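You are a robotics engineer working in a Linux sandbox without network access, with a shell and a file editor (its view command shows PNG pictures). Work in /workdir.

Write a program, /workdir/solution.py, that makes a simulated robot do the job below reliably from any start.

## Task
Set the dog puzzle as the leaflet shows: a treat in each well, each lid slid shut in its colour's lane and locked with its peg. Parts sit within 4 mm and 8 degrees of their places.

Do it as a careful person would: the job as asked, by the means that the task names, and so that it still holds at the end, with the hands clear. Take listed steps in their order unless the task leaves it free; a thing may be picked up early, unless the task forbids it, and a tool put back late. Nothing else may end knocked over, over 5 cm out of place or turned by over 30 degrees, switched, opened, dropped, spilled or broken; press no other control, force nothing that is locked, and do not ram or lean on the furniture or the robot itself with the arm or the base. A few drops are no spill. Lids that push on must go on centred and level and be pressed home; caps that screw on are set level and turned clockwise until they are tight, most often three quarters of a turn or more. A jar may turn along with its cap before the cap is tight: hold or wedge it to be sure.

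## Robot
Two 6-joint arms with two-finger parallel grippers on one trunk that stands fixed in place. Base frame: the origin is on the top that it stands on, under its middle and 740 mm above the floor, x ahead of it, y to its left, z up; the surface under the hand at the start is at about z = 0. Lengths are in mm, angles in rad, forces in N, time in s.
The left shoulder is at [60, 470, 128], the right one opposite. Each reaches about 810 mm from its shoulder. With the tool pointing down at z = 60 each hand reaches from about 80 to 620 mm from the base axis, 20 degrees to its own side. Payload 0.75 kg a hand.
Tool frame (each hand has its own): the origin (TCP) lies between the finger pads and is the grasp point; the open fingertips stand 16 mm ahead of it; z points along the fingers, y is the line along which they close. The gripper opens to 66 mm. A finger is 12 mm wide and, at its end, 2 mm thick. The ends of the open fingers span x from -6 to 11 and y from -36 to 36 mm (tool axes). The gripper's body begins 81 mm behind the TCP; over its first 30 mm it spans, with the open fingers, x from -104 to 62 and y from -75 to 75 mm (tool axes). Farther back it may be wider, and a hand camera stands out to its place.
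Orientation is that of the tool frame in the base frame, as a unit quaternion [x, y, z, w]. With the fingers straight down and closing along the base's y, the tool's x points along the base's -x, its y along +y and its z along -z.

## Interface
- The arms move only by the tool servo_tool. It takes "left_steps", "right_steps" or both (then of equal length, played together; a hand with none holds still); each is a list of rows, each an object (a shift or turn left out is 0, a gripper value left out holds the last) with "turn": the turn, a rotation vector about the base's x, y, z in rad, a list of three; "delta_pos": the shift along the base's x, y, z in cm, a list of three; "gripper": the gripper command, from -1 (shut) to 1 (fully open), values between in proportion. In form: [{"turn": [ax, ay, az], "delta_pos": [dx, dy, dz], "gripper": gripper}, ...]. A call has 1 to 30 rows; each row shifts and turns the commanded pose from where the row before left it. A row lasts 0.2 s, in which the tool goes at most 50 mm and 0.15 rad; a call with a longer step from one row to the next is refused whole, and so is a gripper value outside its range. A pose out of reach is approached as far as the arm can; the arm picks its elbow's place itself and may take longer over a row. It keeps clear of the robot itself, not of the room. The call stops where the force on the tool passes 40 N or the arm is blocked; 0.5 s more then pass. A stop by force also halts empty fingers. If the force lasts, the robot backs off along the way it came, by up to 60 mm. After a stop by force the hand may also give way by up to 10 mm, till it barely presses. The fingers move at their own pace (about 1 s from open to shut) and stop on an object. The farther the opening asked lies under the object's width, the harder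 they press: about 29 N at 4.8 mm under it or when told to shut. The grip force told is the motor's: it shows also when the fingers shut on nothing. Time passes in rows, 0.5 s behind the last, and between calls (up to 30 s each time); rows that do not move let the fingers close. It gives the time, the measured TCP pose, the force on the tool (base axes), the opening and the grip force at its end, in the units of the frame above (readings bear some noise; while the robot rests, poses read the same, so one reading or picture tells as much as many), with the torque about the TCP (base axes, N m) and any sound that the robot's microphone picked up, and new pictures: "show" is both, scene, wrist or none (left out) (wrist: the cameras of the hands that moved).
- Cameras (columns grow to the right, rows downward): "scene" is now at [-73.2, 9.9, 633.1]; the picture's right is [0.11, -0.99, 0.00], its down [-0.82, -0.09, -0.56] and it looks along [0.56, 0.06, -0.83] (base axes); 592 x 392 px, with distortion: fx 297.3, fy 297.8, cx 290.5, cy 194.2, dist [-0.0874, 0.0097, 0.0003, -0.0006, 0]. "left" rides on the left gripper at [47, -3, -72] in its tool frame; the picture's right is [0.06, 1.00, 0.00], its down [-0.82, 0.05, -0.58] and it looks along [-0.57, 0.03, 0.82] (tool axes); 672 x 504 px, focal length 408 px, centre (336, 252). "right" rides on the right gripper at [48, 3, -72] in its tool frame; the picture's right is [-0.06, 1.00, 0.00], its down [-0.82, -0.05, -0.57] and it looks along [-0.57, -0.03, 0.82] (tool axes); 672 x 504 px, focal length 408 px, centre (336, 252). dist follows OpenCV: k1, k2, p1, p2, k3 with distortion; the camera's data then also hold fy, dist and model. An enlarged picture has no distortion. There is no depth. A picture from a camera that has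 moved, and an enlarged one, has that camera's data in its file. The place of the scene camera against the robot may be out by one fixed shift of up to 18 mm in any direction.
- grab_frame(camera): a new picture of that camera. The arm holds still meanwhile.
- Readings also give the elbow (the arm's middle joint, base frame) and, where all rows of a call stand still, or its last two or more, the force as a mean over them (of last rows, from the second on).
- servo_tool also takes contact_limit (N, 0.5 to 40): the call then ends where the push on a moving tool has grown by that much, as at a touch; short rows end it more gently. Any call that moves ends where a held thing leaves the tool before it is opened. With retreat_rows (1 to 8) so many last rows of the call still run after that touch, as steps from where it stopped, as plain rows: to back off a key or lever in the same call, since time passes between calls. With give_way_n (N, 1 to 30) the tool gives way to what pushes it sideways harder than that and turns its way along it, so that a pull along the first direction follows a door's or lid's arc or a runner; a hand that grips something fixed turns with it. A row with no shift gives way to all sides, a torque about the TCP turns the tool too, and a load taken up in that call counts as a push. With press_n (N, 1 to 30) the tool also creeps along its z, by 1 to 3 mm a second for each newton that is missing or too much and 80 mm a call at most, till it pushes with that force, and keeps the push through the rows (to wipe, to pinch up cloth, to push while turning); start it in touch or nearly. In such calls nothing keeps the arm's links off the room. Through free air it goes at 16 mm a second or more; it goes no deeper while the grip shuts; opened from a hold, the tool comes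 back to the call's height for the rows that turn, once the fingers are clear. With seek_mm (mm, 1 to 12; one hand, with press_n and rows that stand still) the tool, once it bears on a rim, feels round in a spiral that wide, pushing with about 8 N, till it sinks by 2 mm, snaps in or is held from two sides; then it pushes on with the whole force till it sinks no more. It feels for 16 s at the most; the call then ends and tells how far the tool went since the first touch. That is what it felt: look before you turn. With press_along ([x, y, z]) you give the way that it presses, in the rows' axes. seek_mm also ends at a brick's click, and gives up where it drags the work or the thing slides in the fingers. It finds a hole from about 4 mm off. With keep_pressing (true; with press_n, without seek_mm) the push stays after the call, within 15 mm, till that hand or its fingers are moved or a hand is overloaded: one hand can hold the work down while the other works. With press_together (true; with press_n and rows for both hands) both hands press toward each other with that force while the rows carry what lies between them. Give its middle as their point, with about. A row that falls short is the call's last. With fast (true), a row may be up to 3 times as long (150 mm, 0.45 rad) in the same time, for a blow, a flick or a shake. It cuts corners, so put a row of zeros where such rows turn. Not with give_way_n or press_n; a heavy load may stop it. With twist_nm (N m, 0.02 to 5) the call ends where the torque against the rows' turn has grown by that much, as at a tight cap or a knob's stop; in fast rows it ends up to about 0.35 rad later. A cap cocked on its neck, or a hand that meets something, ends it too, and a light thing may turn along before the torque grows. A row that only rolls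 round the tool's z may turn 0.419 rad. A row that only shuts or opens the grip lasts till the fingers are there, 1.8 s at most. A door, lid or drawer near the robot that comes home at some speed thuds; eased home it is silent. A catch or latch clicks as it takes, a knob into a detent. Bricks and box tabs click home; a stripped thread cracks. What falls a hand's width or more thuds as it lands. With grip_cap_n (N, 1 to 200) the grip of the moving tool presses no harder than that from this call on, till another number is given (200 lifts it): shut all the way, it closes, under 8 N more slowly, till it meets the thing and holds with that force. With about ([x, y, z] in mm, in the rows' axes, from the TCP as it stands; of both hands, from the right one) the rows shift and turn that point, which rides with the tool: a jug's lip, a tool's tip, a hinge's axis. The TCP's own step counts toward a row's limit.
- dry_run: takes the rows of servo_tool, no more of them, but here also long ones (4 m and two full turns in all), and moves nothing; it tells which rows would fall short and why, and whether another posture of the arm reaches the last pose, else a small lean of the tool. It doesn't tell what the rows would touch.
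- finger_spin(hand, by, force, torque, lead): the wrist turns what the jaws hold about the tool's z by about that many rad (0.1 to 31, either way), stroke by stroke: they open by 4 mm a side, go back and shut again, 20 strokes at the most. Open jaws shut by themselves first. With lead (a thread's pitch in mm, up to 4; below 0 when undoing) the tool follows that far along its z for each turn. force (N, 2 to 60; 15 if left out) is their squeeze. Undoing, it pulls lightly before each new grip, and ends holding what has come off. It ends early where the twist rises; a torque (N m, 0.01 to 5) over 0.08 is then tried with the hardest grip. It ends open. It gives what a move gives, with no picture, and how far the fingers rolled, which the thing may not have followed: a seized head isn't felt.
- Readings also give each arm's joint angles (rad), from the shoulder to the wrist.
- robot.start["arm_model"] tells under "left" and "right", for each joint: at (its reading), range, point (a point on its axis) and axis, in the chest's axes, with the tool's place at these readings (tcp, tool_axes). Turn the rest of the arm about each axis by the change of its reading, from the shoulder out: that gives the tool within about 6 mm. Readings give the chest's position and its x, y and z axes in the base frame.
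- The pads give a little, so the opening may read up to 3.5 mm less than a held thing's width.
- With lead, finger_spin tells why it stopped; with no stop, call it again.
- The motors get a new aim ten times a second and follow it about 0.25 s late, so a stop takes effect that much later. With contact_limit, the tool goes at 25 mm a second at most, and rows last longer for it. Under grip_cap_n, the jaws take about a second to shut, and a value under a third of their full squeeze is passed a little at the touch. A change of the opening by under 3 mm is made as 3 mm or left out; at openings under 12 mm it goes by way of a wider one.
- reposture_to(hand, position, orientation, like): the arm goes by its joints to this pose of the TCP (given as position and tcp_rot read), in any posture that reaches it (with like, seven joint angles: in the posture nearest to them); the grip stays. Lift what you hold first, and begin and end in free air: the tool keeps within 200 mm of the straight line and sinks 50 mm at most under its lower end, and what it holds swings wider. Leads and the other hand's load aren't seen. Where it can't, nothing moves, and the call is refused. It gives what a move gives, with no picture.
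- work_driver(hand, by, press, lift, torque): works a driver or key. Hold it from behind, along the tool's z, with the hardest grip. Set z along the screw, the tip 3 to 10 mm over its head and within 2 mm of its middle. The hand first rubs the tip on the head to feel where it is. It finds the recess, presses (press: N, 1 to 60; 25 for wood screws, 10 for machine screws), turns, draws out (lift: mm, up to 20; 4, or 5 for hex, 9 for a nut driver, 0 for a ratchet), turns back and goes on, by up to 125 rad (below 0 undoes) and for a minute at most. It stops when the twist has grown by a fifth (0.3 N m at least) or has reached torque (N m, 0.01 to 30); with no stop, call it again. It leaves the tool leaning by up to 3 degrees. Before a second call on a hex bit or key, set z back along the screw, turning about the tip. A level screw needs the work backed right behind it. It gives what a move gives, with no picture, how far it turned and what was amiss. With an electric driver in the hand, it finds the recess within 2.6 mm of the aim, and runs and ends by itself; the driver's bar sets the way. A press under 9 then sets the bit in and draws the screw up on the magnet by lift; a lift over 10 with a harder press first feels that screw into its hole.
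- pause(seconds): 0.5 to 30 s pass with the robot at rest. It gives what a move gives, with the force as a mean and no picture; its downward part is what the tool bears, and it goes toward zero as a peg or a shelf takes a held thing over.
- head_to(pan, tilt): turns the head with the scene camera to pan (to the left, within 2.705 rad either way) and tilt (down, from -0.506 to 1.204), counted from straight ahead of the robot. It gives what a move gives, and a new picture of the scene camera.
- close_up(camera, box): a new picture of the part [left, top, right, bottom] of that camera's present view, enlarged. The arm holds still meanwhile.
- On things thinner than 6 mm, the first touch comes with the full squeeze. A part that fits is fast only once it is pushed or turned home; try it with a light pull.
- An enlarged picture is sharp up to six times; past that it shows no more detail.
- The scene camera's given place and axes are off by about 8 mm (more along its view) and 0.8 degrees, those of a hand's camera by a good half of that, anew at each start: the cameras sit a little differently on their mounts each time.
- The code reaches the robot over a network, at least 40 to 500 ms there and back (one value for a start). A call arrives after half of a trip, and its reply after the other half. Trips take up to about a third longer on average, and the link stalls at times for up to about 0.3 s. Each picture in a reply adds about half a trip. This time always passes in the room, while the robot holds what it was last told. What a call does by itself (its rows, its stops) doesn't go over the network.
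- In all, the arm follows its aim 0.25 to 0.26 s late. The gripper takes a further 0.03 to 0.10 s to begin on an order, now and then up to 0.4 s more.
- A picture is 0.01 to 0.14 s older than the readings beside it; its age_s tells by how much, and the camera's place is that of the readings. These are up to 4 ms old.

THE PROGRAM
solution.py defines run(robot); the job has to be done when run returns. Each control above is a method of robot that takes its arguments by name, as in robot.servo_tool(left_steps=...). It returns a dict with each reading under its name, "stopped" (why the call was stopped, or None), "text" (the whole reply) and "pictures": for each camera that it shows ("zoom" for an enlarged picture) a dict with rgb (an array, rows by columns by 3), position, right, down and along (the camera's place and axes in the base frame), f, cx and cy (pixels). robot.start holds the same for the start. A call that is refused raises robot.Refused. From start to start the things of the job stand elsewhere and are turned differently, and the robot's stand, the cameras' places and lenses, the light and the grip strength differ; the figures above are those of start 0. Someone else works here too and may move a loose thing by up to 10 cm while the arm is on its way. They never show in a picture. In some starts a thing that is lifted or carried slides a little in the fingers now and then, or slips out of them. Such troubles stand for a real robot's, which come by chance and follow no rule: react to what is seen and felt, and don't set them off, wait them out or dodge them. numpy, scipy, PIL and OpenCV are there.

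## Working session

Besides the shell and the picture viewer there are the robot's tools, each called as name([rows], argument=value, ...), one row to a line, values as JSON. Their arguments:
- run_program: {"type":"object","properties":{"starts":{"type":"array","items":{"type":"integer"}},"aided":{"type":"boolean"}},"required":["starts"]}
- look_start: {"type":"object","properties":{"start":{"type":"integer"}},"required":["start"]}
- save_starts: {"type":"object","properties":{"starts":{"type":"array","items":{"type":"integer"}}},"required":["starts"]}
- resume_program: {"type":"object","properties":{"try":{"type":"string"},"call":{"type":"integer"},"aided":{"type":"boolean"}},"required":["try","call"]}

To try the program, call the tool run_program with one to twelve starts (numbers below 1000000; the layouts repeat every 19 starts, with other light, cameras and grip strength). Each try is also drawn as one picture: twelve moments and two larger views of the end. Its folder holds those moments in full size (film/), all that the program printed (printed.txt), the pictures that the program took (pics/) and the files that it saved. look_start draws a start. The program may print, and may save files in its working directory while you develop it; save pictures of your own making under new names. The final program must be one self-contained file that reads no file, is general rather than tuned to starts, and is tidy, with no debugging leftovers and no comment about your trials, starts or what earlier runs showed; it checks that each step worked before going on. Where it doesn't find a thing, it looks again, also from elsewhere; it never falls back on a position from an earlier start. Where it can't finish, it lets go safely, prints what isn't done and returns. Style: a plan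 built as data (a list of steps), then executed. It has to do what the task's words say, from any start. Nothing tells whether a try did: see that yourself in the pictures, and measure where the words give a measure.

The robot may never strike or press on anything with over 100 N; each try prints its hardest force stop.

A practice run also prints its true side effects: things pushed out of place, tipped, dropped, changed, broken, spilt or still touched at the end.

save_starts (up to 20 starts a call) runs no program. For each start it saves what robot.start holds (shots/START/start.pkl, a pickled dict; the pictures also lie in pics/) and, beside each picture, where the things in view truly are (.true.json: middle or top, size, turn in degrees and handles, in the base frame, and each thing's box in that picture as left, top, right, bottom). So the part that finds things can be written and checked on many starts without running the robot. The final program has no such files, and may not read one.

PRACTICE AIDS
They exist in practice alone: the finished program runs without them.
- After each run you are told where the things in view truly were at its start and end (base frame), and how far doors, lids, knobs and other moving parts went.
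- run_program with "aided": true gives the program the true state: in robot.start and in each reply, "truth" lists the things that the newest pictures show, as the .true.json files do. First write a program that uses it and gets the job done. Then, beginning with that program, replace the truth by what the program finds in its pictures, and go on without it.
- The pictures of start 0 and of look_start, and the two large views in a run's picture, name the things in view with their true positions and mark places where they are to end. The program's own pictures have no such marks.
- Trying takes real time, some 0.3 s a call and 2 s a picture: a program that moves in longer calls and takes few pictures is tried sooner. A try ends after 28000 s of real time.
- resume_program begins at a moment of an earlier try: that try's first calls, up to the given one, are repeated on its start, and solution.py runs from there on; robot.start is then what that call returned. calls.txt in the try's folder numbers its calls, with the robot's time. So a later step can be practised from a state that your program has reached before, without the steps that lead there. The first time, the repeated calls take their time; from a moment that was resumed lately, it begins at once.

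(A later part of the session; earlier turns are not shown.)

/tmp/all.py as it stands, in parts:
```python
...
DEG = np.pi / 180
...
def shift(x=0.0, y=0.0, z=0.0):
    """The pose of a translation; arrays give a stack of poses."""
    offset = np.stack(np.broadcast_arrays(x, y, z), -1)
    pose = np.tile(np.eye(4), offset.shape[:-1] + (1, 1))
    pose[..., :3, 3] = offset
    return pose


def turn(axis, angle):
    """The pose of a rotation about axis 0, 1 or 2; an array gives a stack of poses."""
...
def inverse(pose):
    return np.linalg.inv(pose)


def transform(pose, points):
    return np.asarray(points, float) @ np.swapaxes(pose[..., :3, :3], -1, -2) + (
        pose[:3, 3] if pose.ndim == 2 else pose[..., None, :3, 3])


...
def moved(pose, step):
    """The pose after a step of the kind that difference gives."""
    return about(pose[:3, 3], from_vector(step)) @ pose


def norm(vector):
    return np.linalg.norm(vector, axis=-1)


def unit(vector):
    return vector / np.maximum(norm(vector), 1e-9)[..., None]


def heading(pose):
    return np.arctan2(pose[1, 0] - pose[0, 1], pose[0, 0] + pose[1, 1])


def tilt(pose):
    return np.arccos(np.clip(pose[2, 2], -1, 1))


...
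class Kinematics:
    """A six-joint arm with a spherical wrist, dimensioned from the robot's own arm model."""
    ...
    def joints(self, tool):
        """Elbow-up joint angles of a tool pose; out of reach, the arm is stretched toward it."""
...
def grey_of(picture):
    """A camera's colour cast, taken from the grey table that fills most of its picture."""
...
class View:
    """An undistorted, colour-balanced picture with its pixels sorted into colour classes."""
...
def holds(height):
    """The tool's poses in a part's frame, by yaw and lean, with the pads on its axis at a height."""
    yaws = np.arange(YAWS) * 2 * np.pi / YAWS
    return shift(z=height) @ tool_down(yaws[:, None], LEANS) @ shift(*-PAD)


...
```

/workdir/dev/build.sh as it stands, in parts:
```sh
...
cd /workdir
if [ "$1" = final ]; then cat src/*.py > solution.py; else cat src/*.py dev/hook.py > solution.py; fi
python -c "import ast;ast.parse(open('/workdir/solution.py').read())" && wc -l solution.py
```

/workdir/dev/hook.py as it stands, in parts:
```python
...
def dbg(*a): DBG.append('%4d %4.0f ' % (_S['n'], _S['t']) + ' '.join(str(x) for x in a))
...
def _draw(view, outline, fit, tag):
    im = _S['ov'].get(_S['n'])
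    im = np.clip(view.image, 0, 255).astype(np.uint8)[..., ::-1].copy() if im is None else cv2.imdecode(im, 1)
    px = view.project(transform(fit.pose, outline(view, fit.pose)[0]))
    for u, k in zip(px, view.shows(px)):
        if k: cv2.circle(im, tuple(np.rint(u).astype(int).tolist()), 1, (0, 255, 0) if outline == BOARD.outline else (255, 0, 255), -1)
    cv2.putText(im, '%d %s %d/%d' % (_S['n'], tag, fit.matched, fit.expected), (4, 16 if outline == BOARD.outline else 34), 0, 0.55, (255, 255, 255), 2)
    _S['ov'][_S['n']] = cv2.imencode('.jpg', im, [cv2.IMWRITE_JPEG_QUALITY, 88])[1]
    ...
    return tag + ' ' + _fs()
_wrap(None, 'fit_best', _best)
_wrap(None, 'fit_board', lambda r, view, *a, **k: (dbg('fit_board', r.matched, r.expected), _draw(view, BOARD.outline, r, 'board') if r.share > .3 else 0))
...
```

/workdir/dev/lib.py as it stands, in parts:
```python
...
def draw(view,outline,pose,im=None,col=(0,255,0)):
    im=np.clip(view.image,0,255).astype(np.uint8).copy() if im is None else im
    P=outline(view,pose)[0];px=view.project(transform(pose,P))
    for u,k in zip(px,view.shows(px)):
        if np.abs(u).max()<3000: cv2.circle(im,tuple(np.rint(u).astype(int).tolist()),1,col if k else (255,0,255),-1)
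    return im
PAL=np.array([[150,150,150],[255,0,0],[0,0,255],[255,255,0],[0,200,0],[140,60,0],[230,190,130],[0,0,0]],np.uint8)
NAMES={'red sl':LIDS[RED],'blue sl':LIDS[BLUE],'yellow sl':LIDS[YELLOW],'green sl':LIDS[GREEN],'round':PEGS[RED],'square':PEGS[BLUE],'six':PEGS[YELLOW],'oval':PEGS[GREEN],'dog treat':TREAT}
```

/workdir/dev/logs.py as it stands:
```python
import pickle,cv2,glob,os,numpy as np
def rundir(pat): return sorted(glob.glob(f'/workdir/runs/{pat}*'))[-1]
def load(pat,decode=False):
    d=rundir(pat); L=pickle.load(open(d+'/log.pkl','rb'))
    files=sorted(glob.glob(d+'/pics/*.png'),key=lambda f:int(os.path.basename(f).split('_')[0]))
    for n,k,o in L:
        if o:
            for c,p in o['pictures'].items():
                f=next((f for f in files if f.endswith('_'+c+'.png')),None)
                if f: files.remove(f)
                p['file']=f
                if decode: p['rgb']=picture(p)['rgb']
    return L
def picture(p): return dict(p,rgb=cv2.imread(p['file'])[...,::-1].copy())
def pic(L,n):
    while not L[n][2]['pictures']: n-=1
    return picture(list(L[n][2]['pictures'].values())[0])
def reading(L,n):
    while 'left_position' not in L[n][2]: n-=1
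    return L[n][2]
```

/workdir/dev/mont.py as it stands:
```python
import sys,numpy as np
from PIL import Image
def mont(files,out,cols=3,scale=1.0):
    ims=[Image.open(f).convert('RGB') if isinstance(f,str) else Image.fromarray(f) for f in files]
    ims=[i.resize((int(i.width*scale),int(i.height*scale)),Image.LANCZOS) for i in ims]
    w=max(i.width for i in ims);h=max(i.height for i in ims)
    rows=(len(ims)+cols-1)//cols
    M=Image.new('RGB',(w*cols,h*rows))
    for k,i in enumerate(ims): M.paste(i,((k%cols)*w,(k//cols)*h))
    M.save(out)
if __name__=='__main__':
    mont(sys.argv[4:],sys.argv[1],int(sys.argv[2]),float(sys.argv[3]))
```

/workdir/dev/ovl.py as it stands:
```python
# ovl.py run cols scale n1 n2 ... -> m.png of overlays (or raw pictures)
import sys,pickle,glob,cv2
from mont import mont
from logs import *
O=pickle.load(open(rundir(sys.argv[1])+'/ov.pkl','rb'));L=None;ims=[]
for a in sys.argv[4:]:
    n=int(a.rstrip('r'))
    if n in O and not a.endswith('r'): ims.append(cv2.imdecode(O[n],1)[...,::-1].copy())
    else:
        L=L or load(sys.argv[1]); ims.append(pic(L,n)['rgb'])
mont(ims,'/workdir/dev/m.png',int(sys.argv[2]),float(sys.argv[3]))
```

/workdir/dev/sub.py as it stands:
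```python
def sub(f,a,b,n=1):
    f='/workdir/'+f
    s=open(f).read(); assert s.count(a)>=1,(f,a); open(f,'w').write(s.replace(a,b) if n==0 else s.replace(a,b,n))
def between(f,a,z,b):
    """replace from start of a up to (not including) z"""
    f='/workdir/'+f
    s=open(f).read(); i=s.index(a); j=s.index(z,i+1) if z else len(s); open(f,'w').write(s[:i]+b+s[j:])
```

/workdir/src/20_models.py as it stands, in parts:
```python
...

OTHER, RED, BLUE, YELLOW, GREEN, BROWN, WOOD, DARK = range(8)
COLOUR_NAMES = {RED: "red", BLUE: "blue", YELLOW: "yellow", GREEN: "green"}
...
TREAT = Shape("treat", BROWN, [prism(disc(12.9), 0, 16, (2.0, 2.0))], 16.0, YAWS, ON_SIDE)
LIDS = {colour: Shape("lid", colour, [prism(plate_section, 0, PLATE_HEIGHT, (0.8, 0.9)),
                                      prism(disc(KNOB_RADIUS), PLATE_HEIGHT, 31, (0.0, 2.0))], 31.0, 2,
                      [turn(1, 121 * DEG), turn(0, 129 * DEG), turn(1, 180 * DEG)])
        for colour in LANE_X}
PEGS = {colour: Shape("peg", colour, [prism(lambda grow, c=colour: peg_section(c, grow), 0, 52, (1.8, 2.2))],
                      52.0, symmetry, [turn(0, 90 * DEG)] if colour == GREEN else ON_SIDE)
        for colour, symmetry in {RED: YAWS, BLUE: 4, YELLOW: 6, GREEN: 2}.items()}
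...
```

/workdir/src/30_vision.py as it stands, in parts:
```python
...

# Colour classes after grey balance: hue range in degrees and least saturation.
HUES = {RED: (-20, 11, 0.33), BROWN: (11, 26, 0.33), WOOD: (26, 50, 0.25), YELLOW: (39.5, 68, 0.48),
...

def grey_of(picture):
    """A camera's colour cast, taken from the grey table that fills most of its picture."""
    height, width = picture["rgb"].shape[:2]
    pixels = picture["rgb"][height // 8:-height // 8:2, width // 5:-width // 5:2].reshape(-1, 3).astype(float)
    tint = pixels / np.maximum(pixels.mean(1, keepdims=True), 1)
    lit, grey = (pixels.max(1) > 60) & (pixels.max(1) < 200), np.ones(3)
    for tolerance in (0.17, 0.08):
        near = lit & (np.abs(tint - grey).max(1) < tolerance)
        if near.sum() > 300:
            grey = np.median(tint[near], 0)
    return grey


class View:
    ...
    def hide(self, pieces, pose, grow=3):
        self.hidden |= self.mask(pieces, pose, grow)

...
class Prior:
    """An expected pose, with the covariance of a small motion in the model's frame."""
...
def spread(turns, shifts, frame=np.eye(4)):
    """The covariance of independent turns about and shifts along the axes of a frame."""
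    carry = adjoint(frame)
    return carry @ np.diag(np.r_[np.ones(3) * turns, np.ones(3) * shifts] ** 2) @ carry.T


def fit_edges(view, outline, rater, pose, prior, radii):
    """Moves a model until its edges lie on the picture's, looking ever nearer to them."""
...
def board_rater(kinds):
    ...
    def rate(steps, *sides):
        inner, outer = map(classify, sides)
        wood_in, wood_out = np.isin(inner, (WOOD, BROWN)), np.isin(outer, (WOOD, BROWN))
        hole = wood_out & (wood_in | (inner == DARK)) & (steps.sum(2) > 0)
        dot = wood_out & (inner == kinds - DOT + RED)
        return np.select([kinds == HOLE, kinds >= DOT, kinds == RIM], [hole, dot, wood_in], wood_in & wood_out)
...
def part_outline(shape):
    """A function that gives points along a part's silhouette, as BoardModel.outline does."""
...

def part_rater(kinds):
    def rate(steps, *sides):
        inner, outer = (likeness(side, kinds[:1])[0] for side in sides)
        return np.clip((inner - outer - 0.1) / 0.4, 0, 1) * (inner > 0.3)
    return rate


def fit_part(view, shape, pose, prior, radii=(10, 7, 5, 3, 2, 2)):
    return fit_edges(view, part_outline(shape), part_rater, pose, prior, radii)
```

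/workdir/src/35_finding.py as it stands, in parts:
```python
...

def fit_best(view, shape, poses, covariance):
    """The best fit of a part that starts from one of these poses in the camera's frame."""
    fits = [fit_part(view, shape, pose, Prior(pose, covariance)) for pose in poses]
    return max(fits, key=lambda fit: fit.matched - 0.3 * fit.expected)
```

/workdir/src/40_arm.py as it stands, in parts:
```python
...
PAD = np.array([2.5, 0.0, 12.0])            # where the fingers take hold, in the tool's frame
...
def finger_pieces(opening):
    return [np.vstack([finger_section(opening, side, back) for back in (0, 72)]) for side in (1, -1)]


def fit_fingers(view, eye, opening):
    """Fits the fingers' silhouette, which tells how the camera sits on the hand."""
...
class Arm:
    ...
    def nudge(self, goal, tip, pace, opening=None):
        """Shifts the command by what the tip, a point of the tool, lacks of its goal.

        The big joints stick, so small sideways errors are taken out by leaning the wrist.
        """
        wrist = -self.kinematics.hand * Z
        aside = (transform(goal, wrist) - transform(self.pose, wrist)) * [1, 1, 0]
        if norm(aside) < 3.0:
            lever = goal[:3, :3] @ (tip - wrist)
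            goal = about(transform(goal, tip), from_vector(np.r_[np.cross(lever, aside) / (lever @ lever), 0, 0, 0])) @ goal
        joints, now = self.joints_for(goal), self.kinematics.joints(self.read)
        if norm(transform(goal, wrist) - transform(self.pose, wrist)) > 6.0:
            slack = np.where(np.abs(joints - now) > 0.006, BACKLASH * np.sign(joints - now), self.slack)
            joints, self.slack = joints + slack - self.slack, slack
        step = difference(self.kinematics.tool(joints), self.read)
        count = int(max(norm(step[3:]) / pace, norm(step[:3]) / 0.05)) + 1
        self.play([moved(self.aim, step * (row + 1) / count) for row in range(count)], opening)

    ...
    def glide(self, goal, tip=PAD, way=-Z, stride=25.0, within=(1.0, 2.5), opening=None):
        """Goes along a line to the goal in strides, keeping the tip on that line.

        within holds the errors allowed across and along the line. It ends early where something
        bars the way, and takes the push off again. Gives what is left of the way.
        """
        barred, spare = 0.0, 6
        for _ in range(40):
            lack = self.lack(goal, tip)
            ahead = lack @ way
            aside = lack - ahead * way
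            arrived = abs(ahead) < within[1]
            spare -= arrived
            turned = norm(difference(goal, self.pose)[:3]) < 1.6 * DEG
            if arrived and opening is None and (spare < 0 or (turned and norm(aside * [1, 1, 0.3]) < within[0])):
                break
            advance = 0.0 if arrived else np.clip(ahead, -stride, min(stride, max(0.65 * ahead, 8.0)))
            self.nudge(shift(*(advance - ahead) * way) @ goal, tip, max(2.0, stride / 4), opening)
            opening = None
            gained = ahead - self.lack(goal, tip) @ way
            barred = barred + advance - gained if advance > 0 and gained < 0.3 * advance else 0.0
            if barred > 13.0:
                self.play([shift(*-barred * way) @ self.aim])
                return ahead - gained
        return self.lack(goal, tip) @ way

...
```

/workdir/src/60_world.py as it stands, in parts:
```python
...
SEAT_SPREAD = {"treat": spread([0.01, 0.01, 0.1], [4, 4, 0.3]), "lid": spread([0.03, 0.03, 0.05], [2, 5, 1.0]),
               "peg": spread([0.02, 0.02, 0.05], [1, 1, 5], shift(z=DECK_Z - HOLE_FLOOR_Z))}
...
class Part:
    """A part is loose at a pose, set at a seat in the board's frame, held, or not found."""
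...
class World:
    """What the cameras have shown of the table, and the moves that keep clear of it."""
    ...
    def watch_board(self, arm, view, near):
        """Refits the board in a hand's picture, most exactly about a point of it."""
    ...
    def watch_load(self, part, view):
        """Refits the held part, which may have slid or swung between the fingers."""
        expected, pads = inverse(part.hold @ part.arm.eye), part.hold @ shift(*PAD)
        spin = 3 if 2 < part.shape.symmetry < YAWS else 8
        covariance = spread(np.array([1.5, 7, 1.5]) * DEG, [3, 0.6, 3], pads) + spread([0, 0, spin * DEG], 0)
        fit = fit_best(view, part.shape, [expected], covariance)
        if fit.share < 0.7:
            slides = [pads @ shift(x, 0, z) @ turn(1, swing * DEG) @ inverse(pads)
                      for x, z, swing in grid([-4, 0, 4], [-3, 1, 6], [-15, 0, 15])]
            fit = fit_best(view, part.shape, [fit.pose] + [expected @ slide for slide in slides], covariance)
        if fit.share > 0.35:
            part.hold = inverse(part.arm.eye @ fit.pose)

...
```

View /workdir/runs/010_start12/film.png

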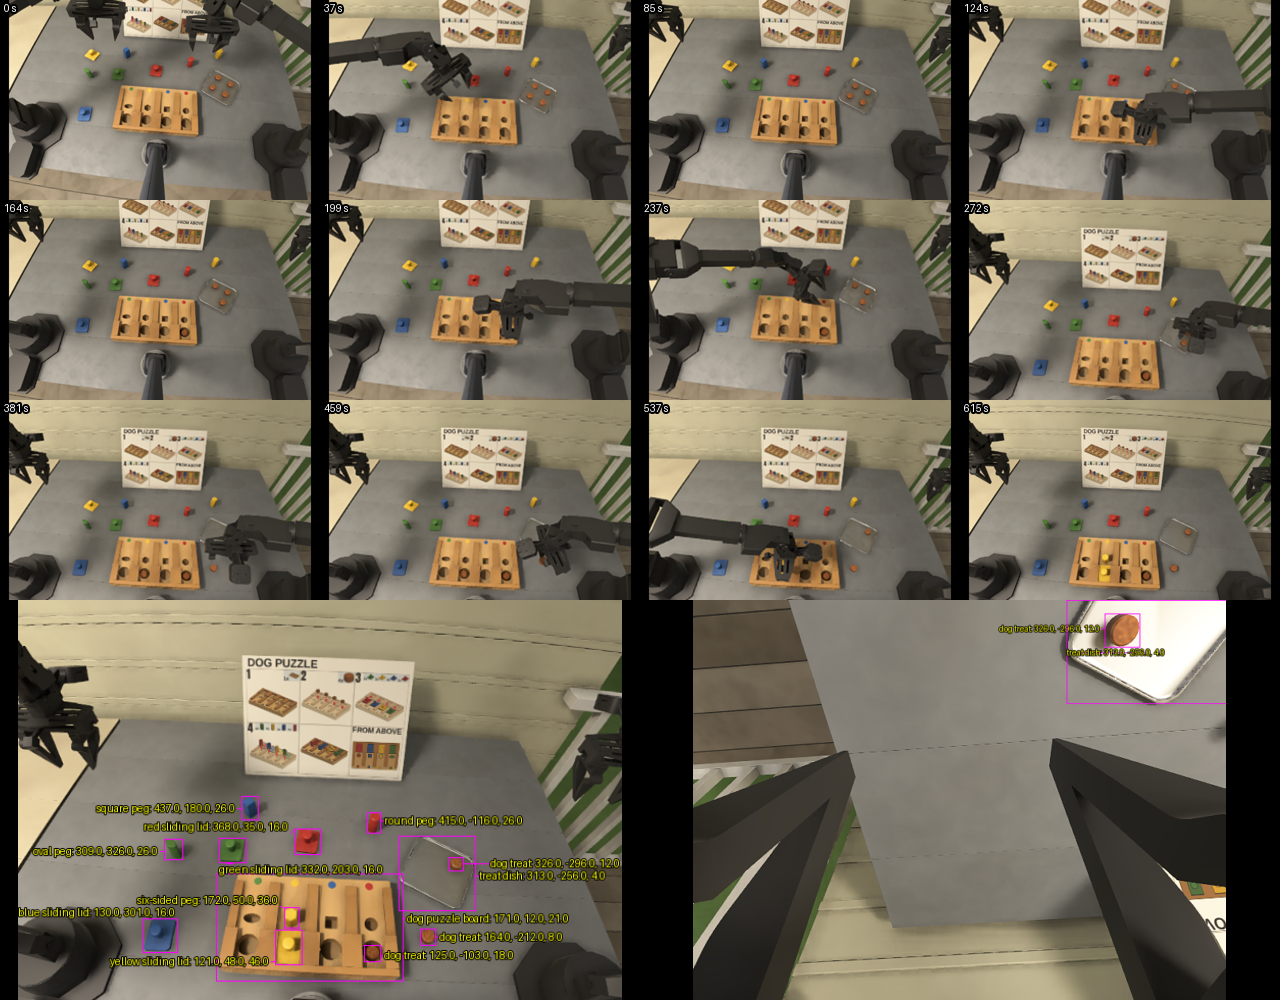

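```bash
cd /workdir/dev; python ovl.py 010 3 0.7 49 71 129 145 248 284 304 307 319
```

```text
(no output)
```

View /workdir/dev/m.png

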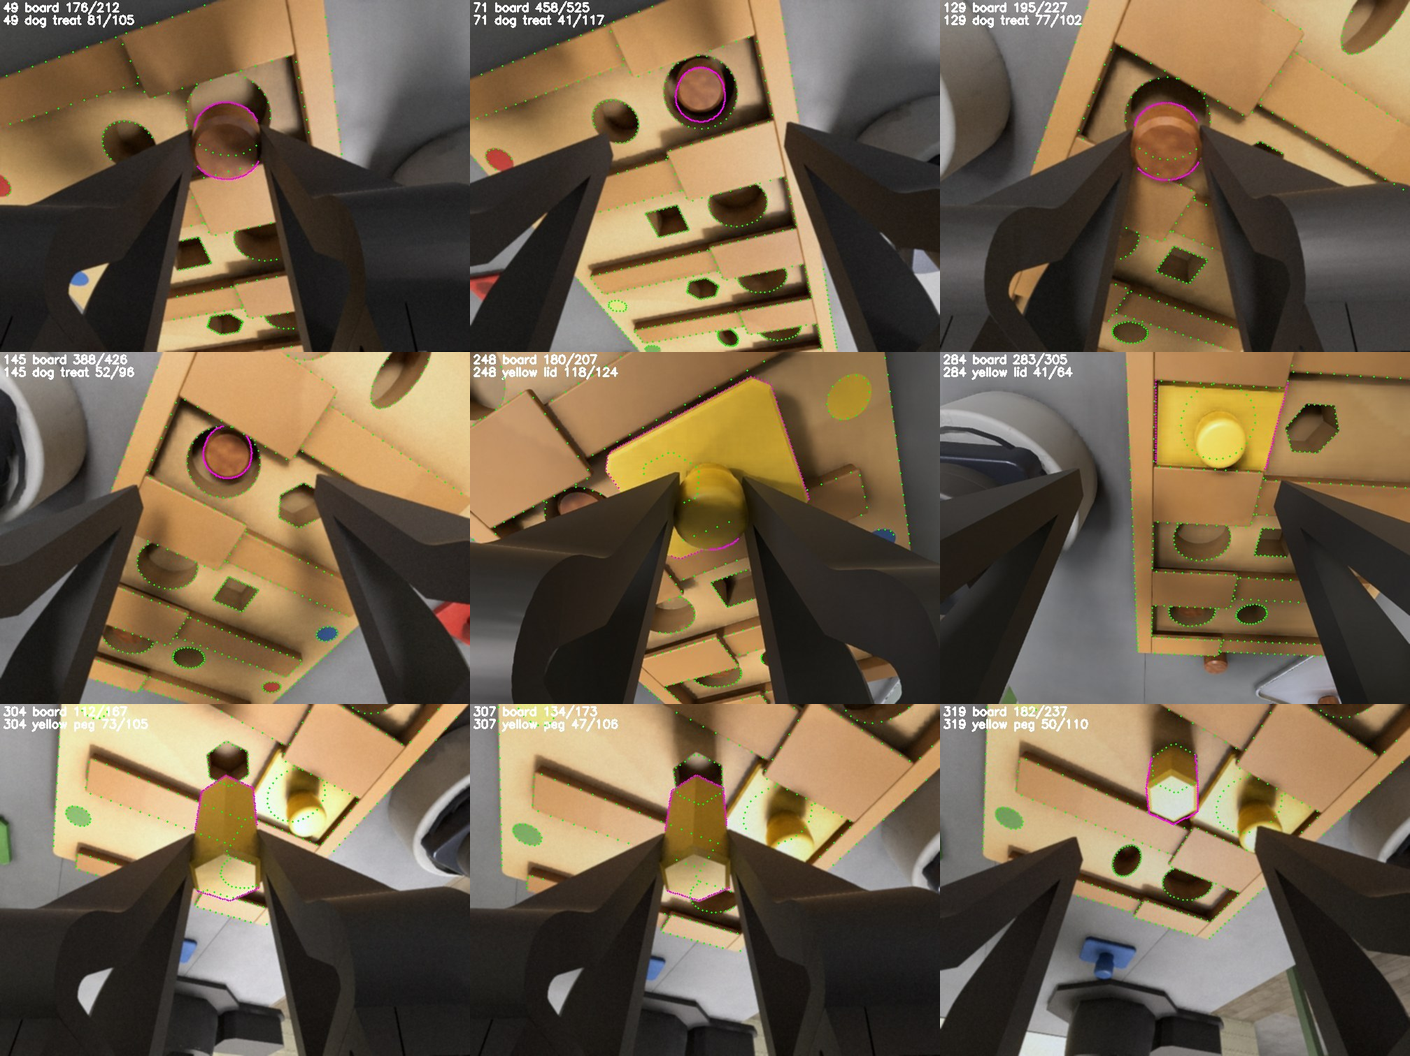

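```bash
cd /workdir/dev; cat > t1.py <<'E'
from lib import *
L=load(sys.argv[1])
G={s:grey_of(pic(L,n)) for s,n in (('left',3),('right',4))}
print(G)
ims=[]
for n in map(int,sys.argv[2:]):
    v=View(pic(L,n),G[L[n][1]['camera']]); sl=(slice(20,310),slice(180,510))
    im=np.clip(v.image,0,255); hsv=cv2.cvtColor(v.image,cv2.COLOR_RGB2HSV)
    hue=cv2.applyColorMap(np.clip((hsv[...,0]-20)*6.4,0,255).astype(np.uint8),cv2.COLORMAP_JET)[...,::-1]
    ims+=[im[sl].astype(np.uint8),PAL[v.labels][sl],hue[sl],cv2.applyColorMap((hsv[...,1]*255).astype(np.uint8),cv2.COLORMAP_JET)[...,::-1][sl]]
mont([np.ascontiguousarray(i) for i in ims],'m.png',4,1.0)
E
python t1.py 010 248 304 307 319
```

```text
{'left': array([1.04, 1.02, 0.94]), 'right': array([1.06, 1.02, 0.93])}
```

View /workdir/dev/m.png

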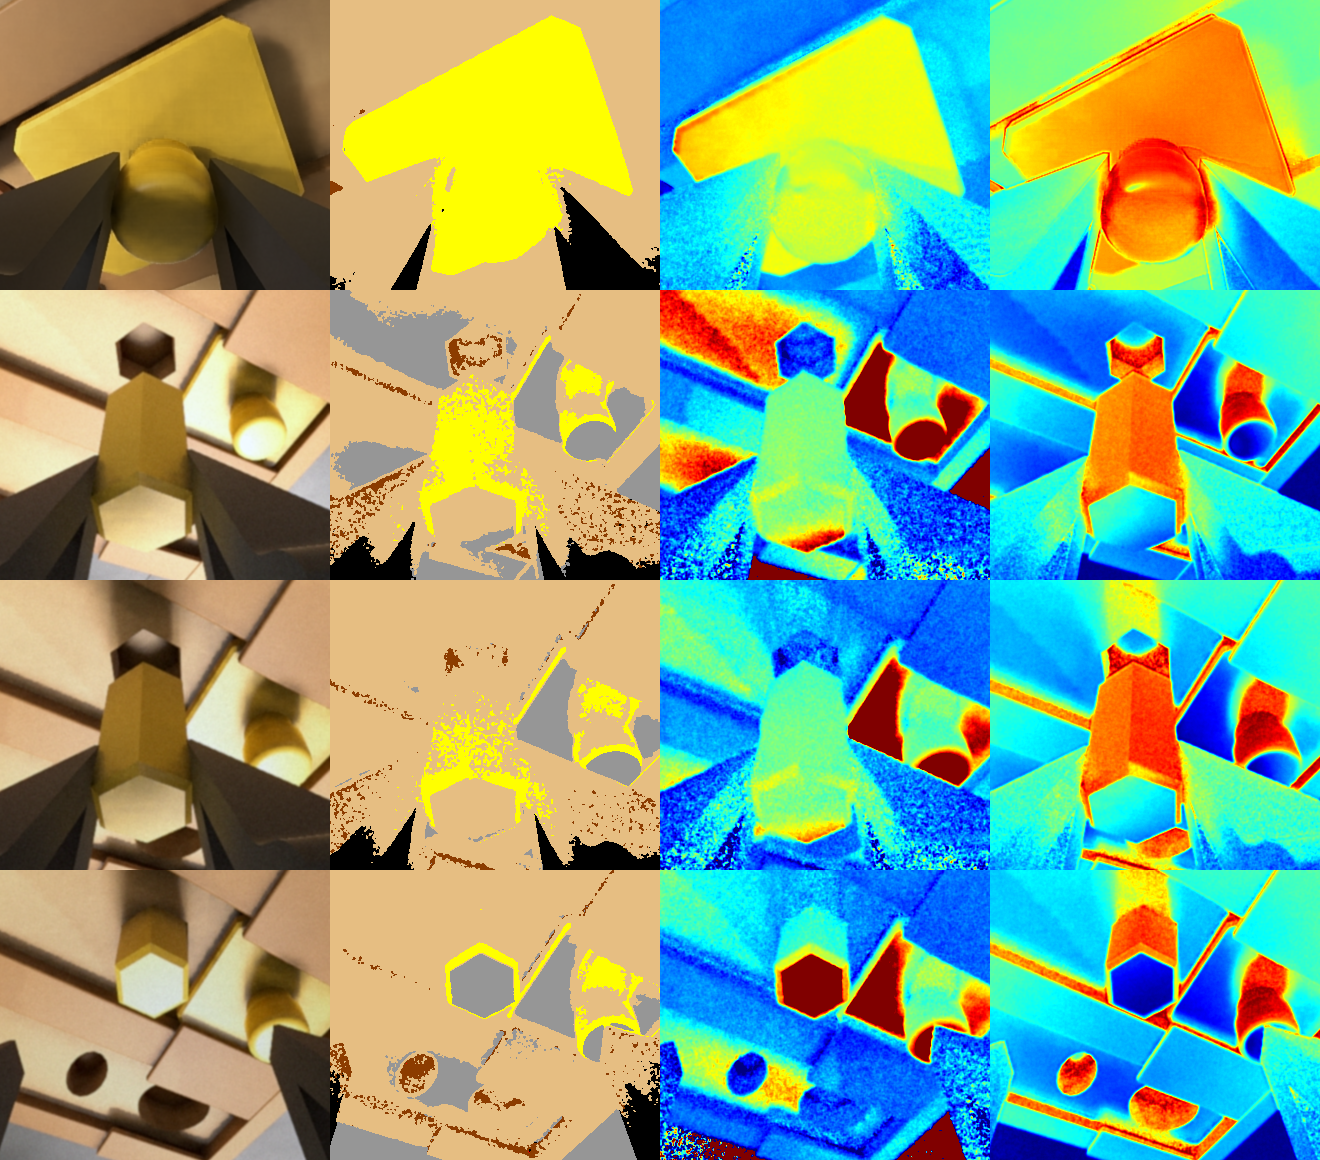

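```bash
cd /workdir/dev; cat > t3.py <<'E'
from lib import *
L=load(sys.argv[1]); a,b=int(sys.argv[2]),int(sys.argv[3])
st=L[0][2]
K={s:Kinematics(st['arm_model'][s],st['chest position']) for s in ('left','right')}
def rd(o,s):
    P=shift(*o[s+'_position']); P[:3,:3]=Rotation.from_quat(o[s+'_tcp_rot']).as_matrix(); return P
aim={s:rd(st,s) for s in K}
for n,(name,k,o) in enumerate(L):
    if name=='servo_tool':
        s='left' if 'left_steps' in k else 'right'
        for r in k[s+'_steps']: aim[s]=moved(aim[s],np.r_[r['turn'],np.array(r['delta_pos'])*10])
        if o['stopped']: aim[s]=rd(o,s)
        if a<=n<=b:
            q=K[s].joints(rd(o,s)); qa=K[s].joints(aim[s])
            print(n,'%.1f'%o['t'],len(k[s+'_steps']),np.round(rd(o,s)[:3,3],1),'q',np.round(q*1000).astype(int),'aim-q',np.round((qa-q)*1000).astype(int),'F',np.round(o[s+'_contact_force']).astype(int),o[s+'_gripper_width'])
E
python t3.py 010 44 68; python t3.py 010 123 143
```

```text
44 117.1 21 [ 133.1 -108.9  105.1] q [1354  186 1755   33 1328   43] aim-q [ 15  14 -11 -19  -7  25] F [-1 -7 -1] 24.7
46 119.2 5 [ 131.3 -106.5   82.3] q [1370  222 1787   13 1260   56] aim-q [ 13  13   8 -19 -18  23] F [1 1 3] 24.7
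47 120.3 2 [ 132.3 -105.2   73.6] q [1370  230 1805   10 1220   60] aim-q [ 13  16   1 -19 -11  19] F [0 0 3] 24.7
48 121.2 1 [ 132.5 -104.8   70.3] q [1370  236 1809   10 1211   57] aim-q [ 14  15   3 -18 -13  16] F [0 1 3] 24.7
50 123.1 4 [ 132.3 -104.8   62.2] q [1371  248 1821    8 1186   74] aim-q [ 12  16   2 -18 -12  30] F [1 2 3] 24.7
51 124.4 3 [ 133.4 -104.1   57. ] q [1371  257 1827    3 1168   96] aim-q [ 12  15   2 -16  -9  24] F [0 1 3] 24.7
52 125.3 1 [ 130.7 -105.    54.6] q [1372  259 1834   15 1163   89] aim-q [  7   6   7 -17 -15  17] F [0 3 2] 24.7
53 126.4 2 [ 131.6 -105.9   54.4] q [1372  258 1836   10 1163   89] aim-q [  8   2   1 -23 -10  19] F [0 3 0] 24.7
54 127.5 2 [ 133.4 -105.9   54.6] q [1371  258 1836    2 1161   87] aim-q [  8  -2  -2 -20  -7  22] F [ 0  6 -2] 24.7
55 128.5 2 [ 133.  -107.7   54.7] q [1372  257 1838    1 1168   89] aim-q [  7  -4  -8 -14 -10  21] F [ 0  1 -3] 24.7
56 129.6 2 [ 132.4 -106.    55.6] q [1371  257 1834    7 1166   88] aim-q [  8  -8  -8 -17 -14  24] F [ 0  0 -4] 24.7
57 130.5 1 [ 132.2 -103.5   56.7] q [1372  254 1833   10 1157   91] aim-q [  8  -6  -7 -20 -10  22] F [ 0  3 -3] 24.7
58 131.4 1 [ 133.5 -104.6   57.9] q [1371  250 1834    2 1161   91] aim-q [  8  -2  -7 -17  -8  21] F [ 0  1 -3] 24.7
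59 132.2 1 [ 133.6 -104.7   58.1] q [1372  251 1833    0 1163   92] aim-q [  7  -2  -6 -11  -7  18] F [ 1  3 -4] 24.7
60 133.1 1 [ 132.2 -104.3   58.5] q [1371  249 1834    9 1162   89] aim-q [  8   0  -7 -16  -4  20] F [ 1  5 -3] 24.7
61 134.0 1 [ 131.9 -104.7   58.7] q [1372  249 1833    9 1165   91] aim-q [  7  -1  -6 -20  -4  19] F [ 1  3 -3] 24.7
62 135.3 3 [ 132.8 -103.5   58.6] q [1371  249 1833    8 1158   89] aim-q [  8   6  -1 -24  -8  21] F [-1  0  0] 24.7
63 136.6 3 [ 133.3 -104.6   57.1] q [1370  248 1840    5 1152   89] aim-q [  9  13  -1 -22  -7  21] F [0 4 0] 24.7
64 137.8 3 [ 133.2 -104.6   55.6] q [1371  251 1842    5 1147   89] aim-q [  8  18   2 -20 -12  20] F [-2  1  3] 24.7
65 139.1 3 [ 133.2 -104.9   51.6] q [1371  256 1850    4 1133   90] aim-q [  8  20  -1 -17  -6  19] F [-1  1  3] 24.7
66 140.4 3 [ 132.9 -106.2   47.2] q [1370  266 1852    6 1132   88] aim-q [  9  16   2 -17 -15  21] F [-1 -2  1] 24.7
67 141.5 2 [ 133.4 -105.2   44.6] q [1369  272 1853    6 1122   87] aim-q [ 10  17   5 -17 -17  23] F [0 1 4] 24.7
68 142.6 1 [ 133.  -105.2   44.3] q [1370  272 1853    6 1121   91] aim-q [  9  16   5 -18 -15  19] F [1 3 4] 31.2
123 292.0 16 [135.2  34.9 103.6] q [1416  587 1122   18 1444 2484] aim-q [ -4  -4  11  27 -27  -8] F [ -1 -12  -2] 24.7
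125 293.5 2 [128.7  37.1  99.4] q [1408  567 1174   74 1379 2436] aim-q [-14 -33  31  32 -32 -20] F [ 2 14  0] 24.7
126 295.4 6 [132.2  35.6  79.6] q [1398  567 1241   83 1297 2416] aim-q [-13  -3  20  29 -26 -18] F [0 3 2] 24.7
127 296.5 2 [132.7  37.2  73. ] q [1397  574 1251   86 1272 2414] aim-q [-12  -2  23  25 -31 -14] F [-1  2  3] 24.7
128 297.3 1 [132.9  37.3  67.8] q [1396  580 1260   86 1259 2414] aim-q [-11  -2  23  22 -30 -12] F [0 2 3] 24.7
130 299.2 4 [134.5  36.6  59.9] q [1395  586 1275   80 1237 2415] aim-q [-11   0  20  28 -27 -23] F [0 0 4] 24.7
131 300.5 3 [133.6  36.5  54.5] q [1396  591 1287   85 1220 2403] aim-q [-11   2  16  31 -24 -26] F [0 2 4] 24.7
132 301.4 1 [133.3  33.8  50.2] q [1395  605 1276   85 1244 2397] aim-q [ -7  -4  10  24 -29 -14] F [ -2 -11   0] 24.7
133 302.6 3 [133.6  36.6  52.8] q [1396  605 1267   84 1242 2402] aim-q [ -8  -9  11  29 -32 -16] F [-1 -6 -1] 24.7
134 303.7 2 [133.6  37.1  53.2] q [1395  606 1264   86 1244 2401] aim-q [ -7 -12  11  30 -30 -14] F [-1 -8 -1] 24.7
135 305.0 3 [132.6  39.3  53.4] q [1395  605 1266   93 1232 2399] aim-q [ -7  -7  16  25 -30 -13] F [0 1 1] 24.7
136 306.3 3 [133.1  38.6  51.2] q [1395  604 1274   91 1223 2401] aim-q [ -7  -2  13  22 -21 -13] F [0 5 2] 24.7
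137 307.5 3 [133.8  36.5  48.6] q [1396  605 1281   82 1222 2401] aim-q [ -8   2  12  28 -23 -15] F [-1  3  2] 24.7
138 308.8 3 [134.2  37.2  46. ] q [1395  611 1281   84 1217 2399] aim-q [ -7   1  17  30 -30 -14] F [1 0 3] 24.7
139 309.9 2 [133.8  37.6  43.6] q [1395  612 1288   85 1204 2400] aim-q [ -7   3  13  34 -21 -16] F [2 2 3] 24.7
140 311.0 2 [133.7  38.1  43.1] q [1394  612 1289   91 1201 2402] aim-q [ -6   5  15  28 -23 -18] F [-2 -5  2] 24.7
141 311.9 1 [133.7  38.4  42.8] q [1392  613 1289   96 1199 2394] aim-q [ -4   6  17  23 -23 -16] F [0 3 5] 24.7
142 317.5 1 [134.2  38.6  42.8] q [1391  614 1287   96 1200 2393] aim-q [ -3   5  19  23 -24 -15] F [ 0 -4  3] 27.0
143 319.2 5 [133.2  39.2  64.9] q [1394  599 1236   93 1276 2398] aim-q [ -5 -32  17  23 -36 -13] F [ 0  1 -5] 32.7
```

```bash
cd /workdir/dev; python - <<'E'
from sub import *
sub('src/20_models.py','OTHER, RED, BLUE, YELLOW, GREEN, BROWN, WOOD, DARK = range(8)','OTHER, RED, BLUE, YELLOW, GREEN, BROWN, WOOD, DARK, GLARE = range(9)')
between('src/30_vision.py','# Colour classes after','def grey_of','''# Colour classes after grey balance, as ranges of hue in degrees, each with its least saturation.
HUES = {RED: [(-20, 11, 0.33)], BROWN: [(11, 26, 0.33)], WOOD: [(26, 50, 0.25)],
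        YELLOW: [(39.5, 68, 0.48), (35.5, 68, 0.7)], GREEN: [(75, 145, 0.25)], BLUE: [(200, 240, 0.27)]}


def likeness(image, colours):
    """How well the pixels suit each of these colour classes: from 0 to 1, and one half on its border."""
    hue, saturation, value = np.moveaxis(cv2.cvtColor(image, cv2.COLOR_RGB2HSV), -1, 0)
    hue, chroma = (hue + 60) % 360 - 60, saturation * value

    def margin(low, high, least):
        return np.min([(hue - low) / 12, (high - hue) / 12, (saturation - least) / 0.3, (chroma - 16) / 20], 0)

    return [np.clip(0.5 + np.max([margin(*span) for span in HUES[colour]], 0), 0, 1) for colour in colours]


def classify(image):
    value = np.maximum(np.maximum(image[..., 0], image[..., 1]), image[..., 2])
    labels = np.select([value < 62, value > 205], [DARK, GLARE], OTHER).astype(np.uint8)
    for colour, suits in zip(HUES, likeness(image, HUES)):
        labels[suits > 0.5] = colour
    return labels


''')
sub('src/30_vision.py','wood_in, wood_out = np.isin(inner, (WOOD, BROWN)), np.isin(outer, (WOOD, BROWN))','wood_in, wood_out = (np.isin(side, (WOOD, BROWN, GLARE)) for side in (inner, outer))')
between('src/30_vision.py','def part_rater','def fit_part','''def part_rater(kinds):
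    def rate(steps, inner, outer):
        within, beyond = (likeness(side, kinds[:1])[0] for side in (inner, outer))
        telling = np.clip((within - beyond - 0.1) / 0.4, 0.15, 1) * (within > 0.3)
        return np.maximum(telling, 0.15 * (classify(inner) == GLARE))
    return rate


''')
between('src/30_vision.py','def fit_part',None,'''def fit_part(view, shape, poses, covariance):
    """The best fit of a part that starts from one of these poses in the camera's frame."""
    fits = [fit_edges(view, part_outline(shape), part_rater, pose, Prior(pose, covariance), radii)
            for pose in poses for radii in ((4, 3, 2), (10, 7, 5, 3, 2, 2))]
    return max(fits, key=lambda fit: fit.matched - 0.3 * fit.expected)
''')
between('src/35_finding.py','\n\ndef fit_best',None,'')
sub('src/60_world.py','fit_best','fit_part',0)
sub('dev/hook.py',"'fit_best'","'fit_part'")
sub('dev/lib.py',"[0,0,0]],np.uint8)","[0,0,0],[255,255,255]],np.uint8)")
sub('src/40_arm.py','''        if norm(aside) < 3.0:
            lever = goal[:3, :3] @ (tip - wrist)
''','''        if norm(aside) < 7.5:
            lever, aside = goal[:3, :3] @ (tip - wrist), unit(aside) * min(norm(aside), 4.0)
''')
sub('src/40_arm.py','barred, spare = 0.0, 6','barred, spare, arrived = 0.0, 6, False')
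sub('src/40_arm.py','arrived = abs(ahead) < within[1]','arrived = abs(ahead) < within[1] + 1.5 * arrived')
E
cat > replay.py <<'E'
# replays a logged run through the current code, as far as the pictures go (for vision tests)
from lib import *
import re
def setup(run):
    L=load(run)
    class R: start=dict(L[0][2],pictures={c:picture(p) for c,p in L[0][2]['pictures'].items()})
    w=World(R)
    for arm,n in zip(w.arms,(3,4)):
        p=pic(L,n); arm.grey=grey_of(p); f=fit_fingers(View(p,arm.grey),arm.eye,66); arm.eye=inverse(f.pose)
    return L,w
def view_at(L,w,n):
    arm=w.arms[L[n][1]['camera']=='right']; arm.reply=reading(L,n); v=View(pic(L,n),arm.grey); v.hide(finger_pieces(arm.opening),inverse(arm.eye),4)
    return arm,v
E
cat > t2.py <<'E'
from replay import *
import time
L,w=setup('010')
for l in open(rundir('010')+'/dbg.txt'):
    m=re.match(r' *(\d+) +\d+ cal \d+ chi \S+ \((.*?)\)',l)
    if m: w.arms[L[int(m[1])][1]['camera']=='right'].errors[:6]=np.array(m[2].split(),float)
ims=[]
def show(v,shape,fit,tag):
    im=draw(v,part_outline(shape),fit.pose,col=(255,0,255))[0:330,170:520].copy(); cv2.putText(im,'%s %d/%d'%(tag,fit.matched,fit.expected),(4,16),0,.55,(255,255,255),2); ims.append(im)
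for n,shape,seat in [(71,TREAT,shift(-112.5,48.1,10)),(145,TREAT,shift(37.5,48.1,10)),(145,TREAT,shift(-37.5,48.1,10)),(284,LIDS[YELLOW],shift(37.5,50,30.2)),(319,PEGS[YELLOW],shift(37.5,-1,10)),(284,PEGS[YELLOW],shift(37.5,-1,10)),(256,LIDS[YELLOW],shift(37.5,-20,30.2)),(145,LIDS[YELLOW],shift(37.5,50,30.2)),(319,LIDS[YELLOW],shift(37.5,50,30.2))]:
    arm,v=view_at(L,w,n); w.board=shift(173.3,15.3,0)@turn(2,91.8*DEG)
    w.watch_board(arm,v,seat[:3,3]); t=time.time()
    fit=fit_part(v,shape,[v.board@seat],SEAT_SPREAD[shape.kind]); S=inverse(v.board)@fit.pose
    print(n,shape,fit.matched,fit.expected,S[:3,3],heading(S)/DEG,tilt(S)/DEG,'%.2f'%(time.time()-t)); show(v,shape,fit,str(n))
for n in (302,304,307):
    arm,v=view_at(L,w,n); shape=PEGS[YELLOW]; part=Part(shape,arm=arm,hold=shift(-1.4,0.9,-1.5)@holds(40.)[2,5])
    fit=fit_part(v,shape,[inverse(turn(2,a*DEG)@part.hold@arm.eye) for a in (0,)],spread(np.array([1.5,7,1.5])*DEG,[3,.6,3],part.hold@shift(*PAD))+spread([0,0,3*DEG],0))
    h=inverse(arm.eye@fit.pose); print(n,fit.matched,fit.expected,transform(h,PAD),h[2,:2]/DEG,heading(h@turn(1,np.pi))/DEG); show(v,shape,fit,str(n))
mont(ims,'m.png',4,1)
E
python t2.py
```

```text
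71 dog treat 98 115 [-114.23   48.24   10.12] 1.7670401231881654 0.17714000838274416 0.02
145 dog treat 66 96 [41.19 48.02 10.03] 0.16075539387582205 0.055042704726116914 0.02
145 dog treat 0 53 [-37.5  48.1  10. ] -6.799635570313291e-16 0.0 0.02
284 yellow lid 51 65 [38.44 49.78 30.66] -0.26374521013986524 0.5605718549879213 0.02
319 yellow peg 94 110 [36.94 -1.59 11.11] -0.7409947162539823 0.4608937897973185 0.02
284 yellow peg 0 95 [37.5 -1.  10. ] -5.532052595320902e-16 0.0 0.02
256 yellow lid 158 160 [ 37.14 -19.19  30.58] 0.1818229186848694 1.2870974111552975 0.03
145 yellow lid 0 61 [37.5 50.  30.2] 2.527862627212051e-15 0.0 0.02
319 yellow lid 44 54 [36.98 49.77 30.18] -0.5356513133035941 0.1685461220536482 0.02
302 34 113 [-2.29  0.88 39.17] [8.26 0.15] 28.969415049279814
304 48 105 [-0.76  0.   37.26] [-5.31 -0.97] 31.815708418725443
307 16 105 [-2.04  0.61 37.14] [4.37 0.65] 30.213009647169507
```

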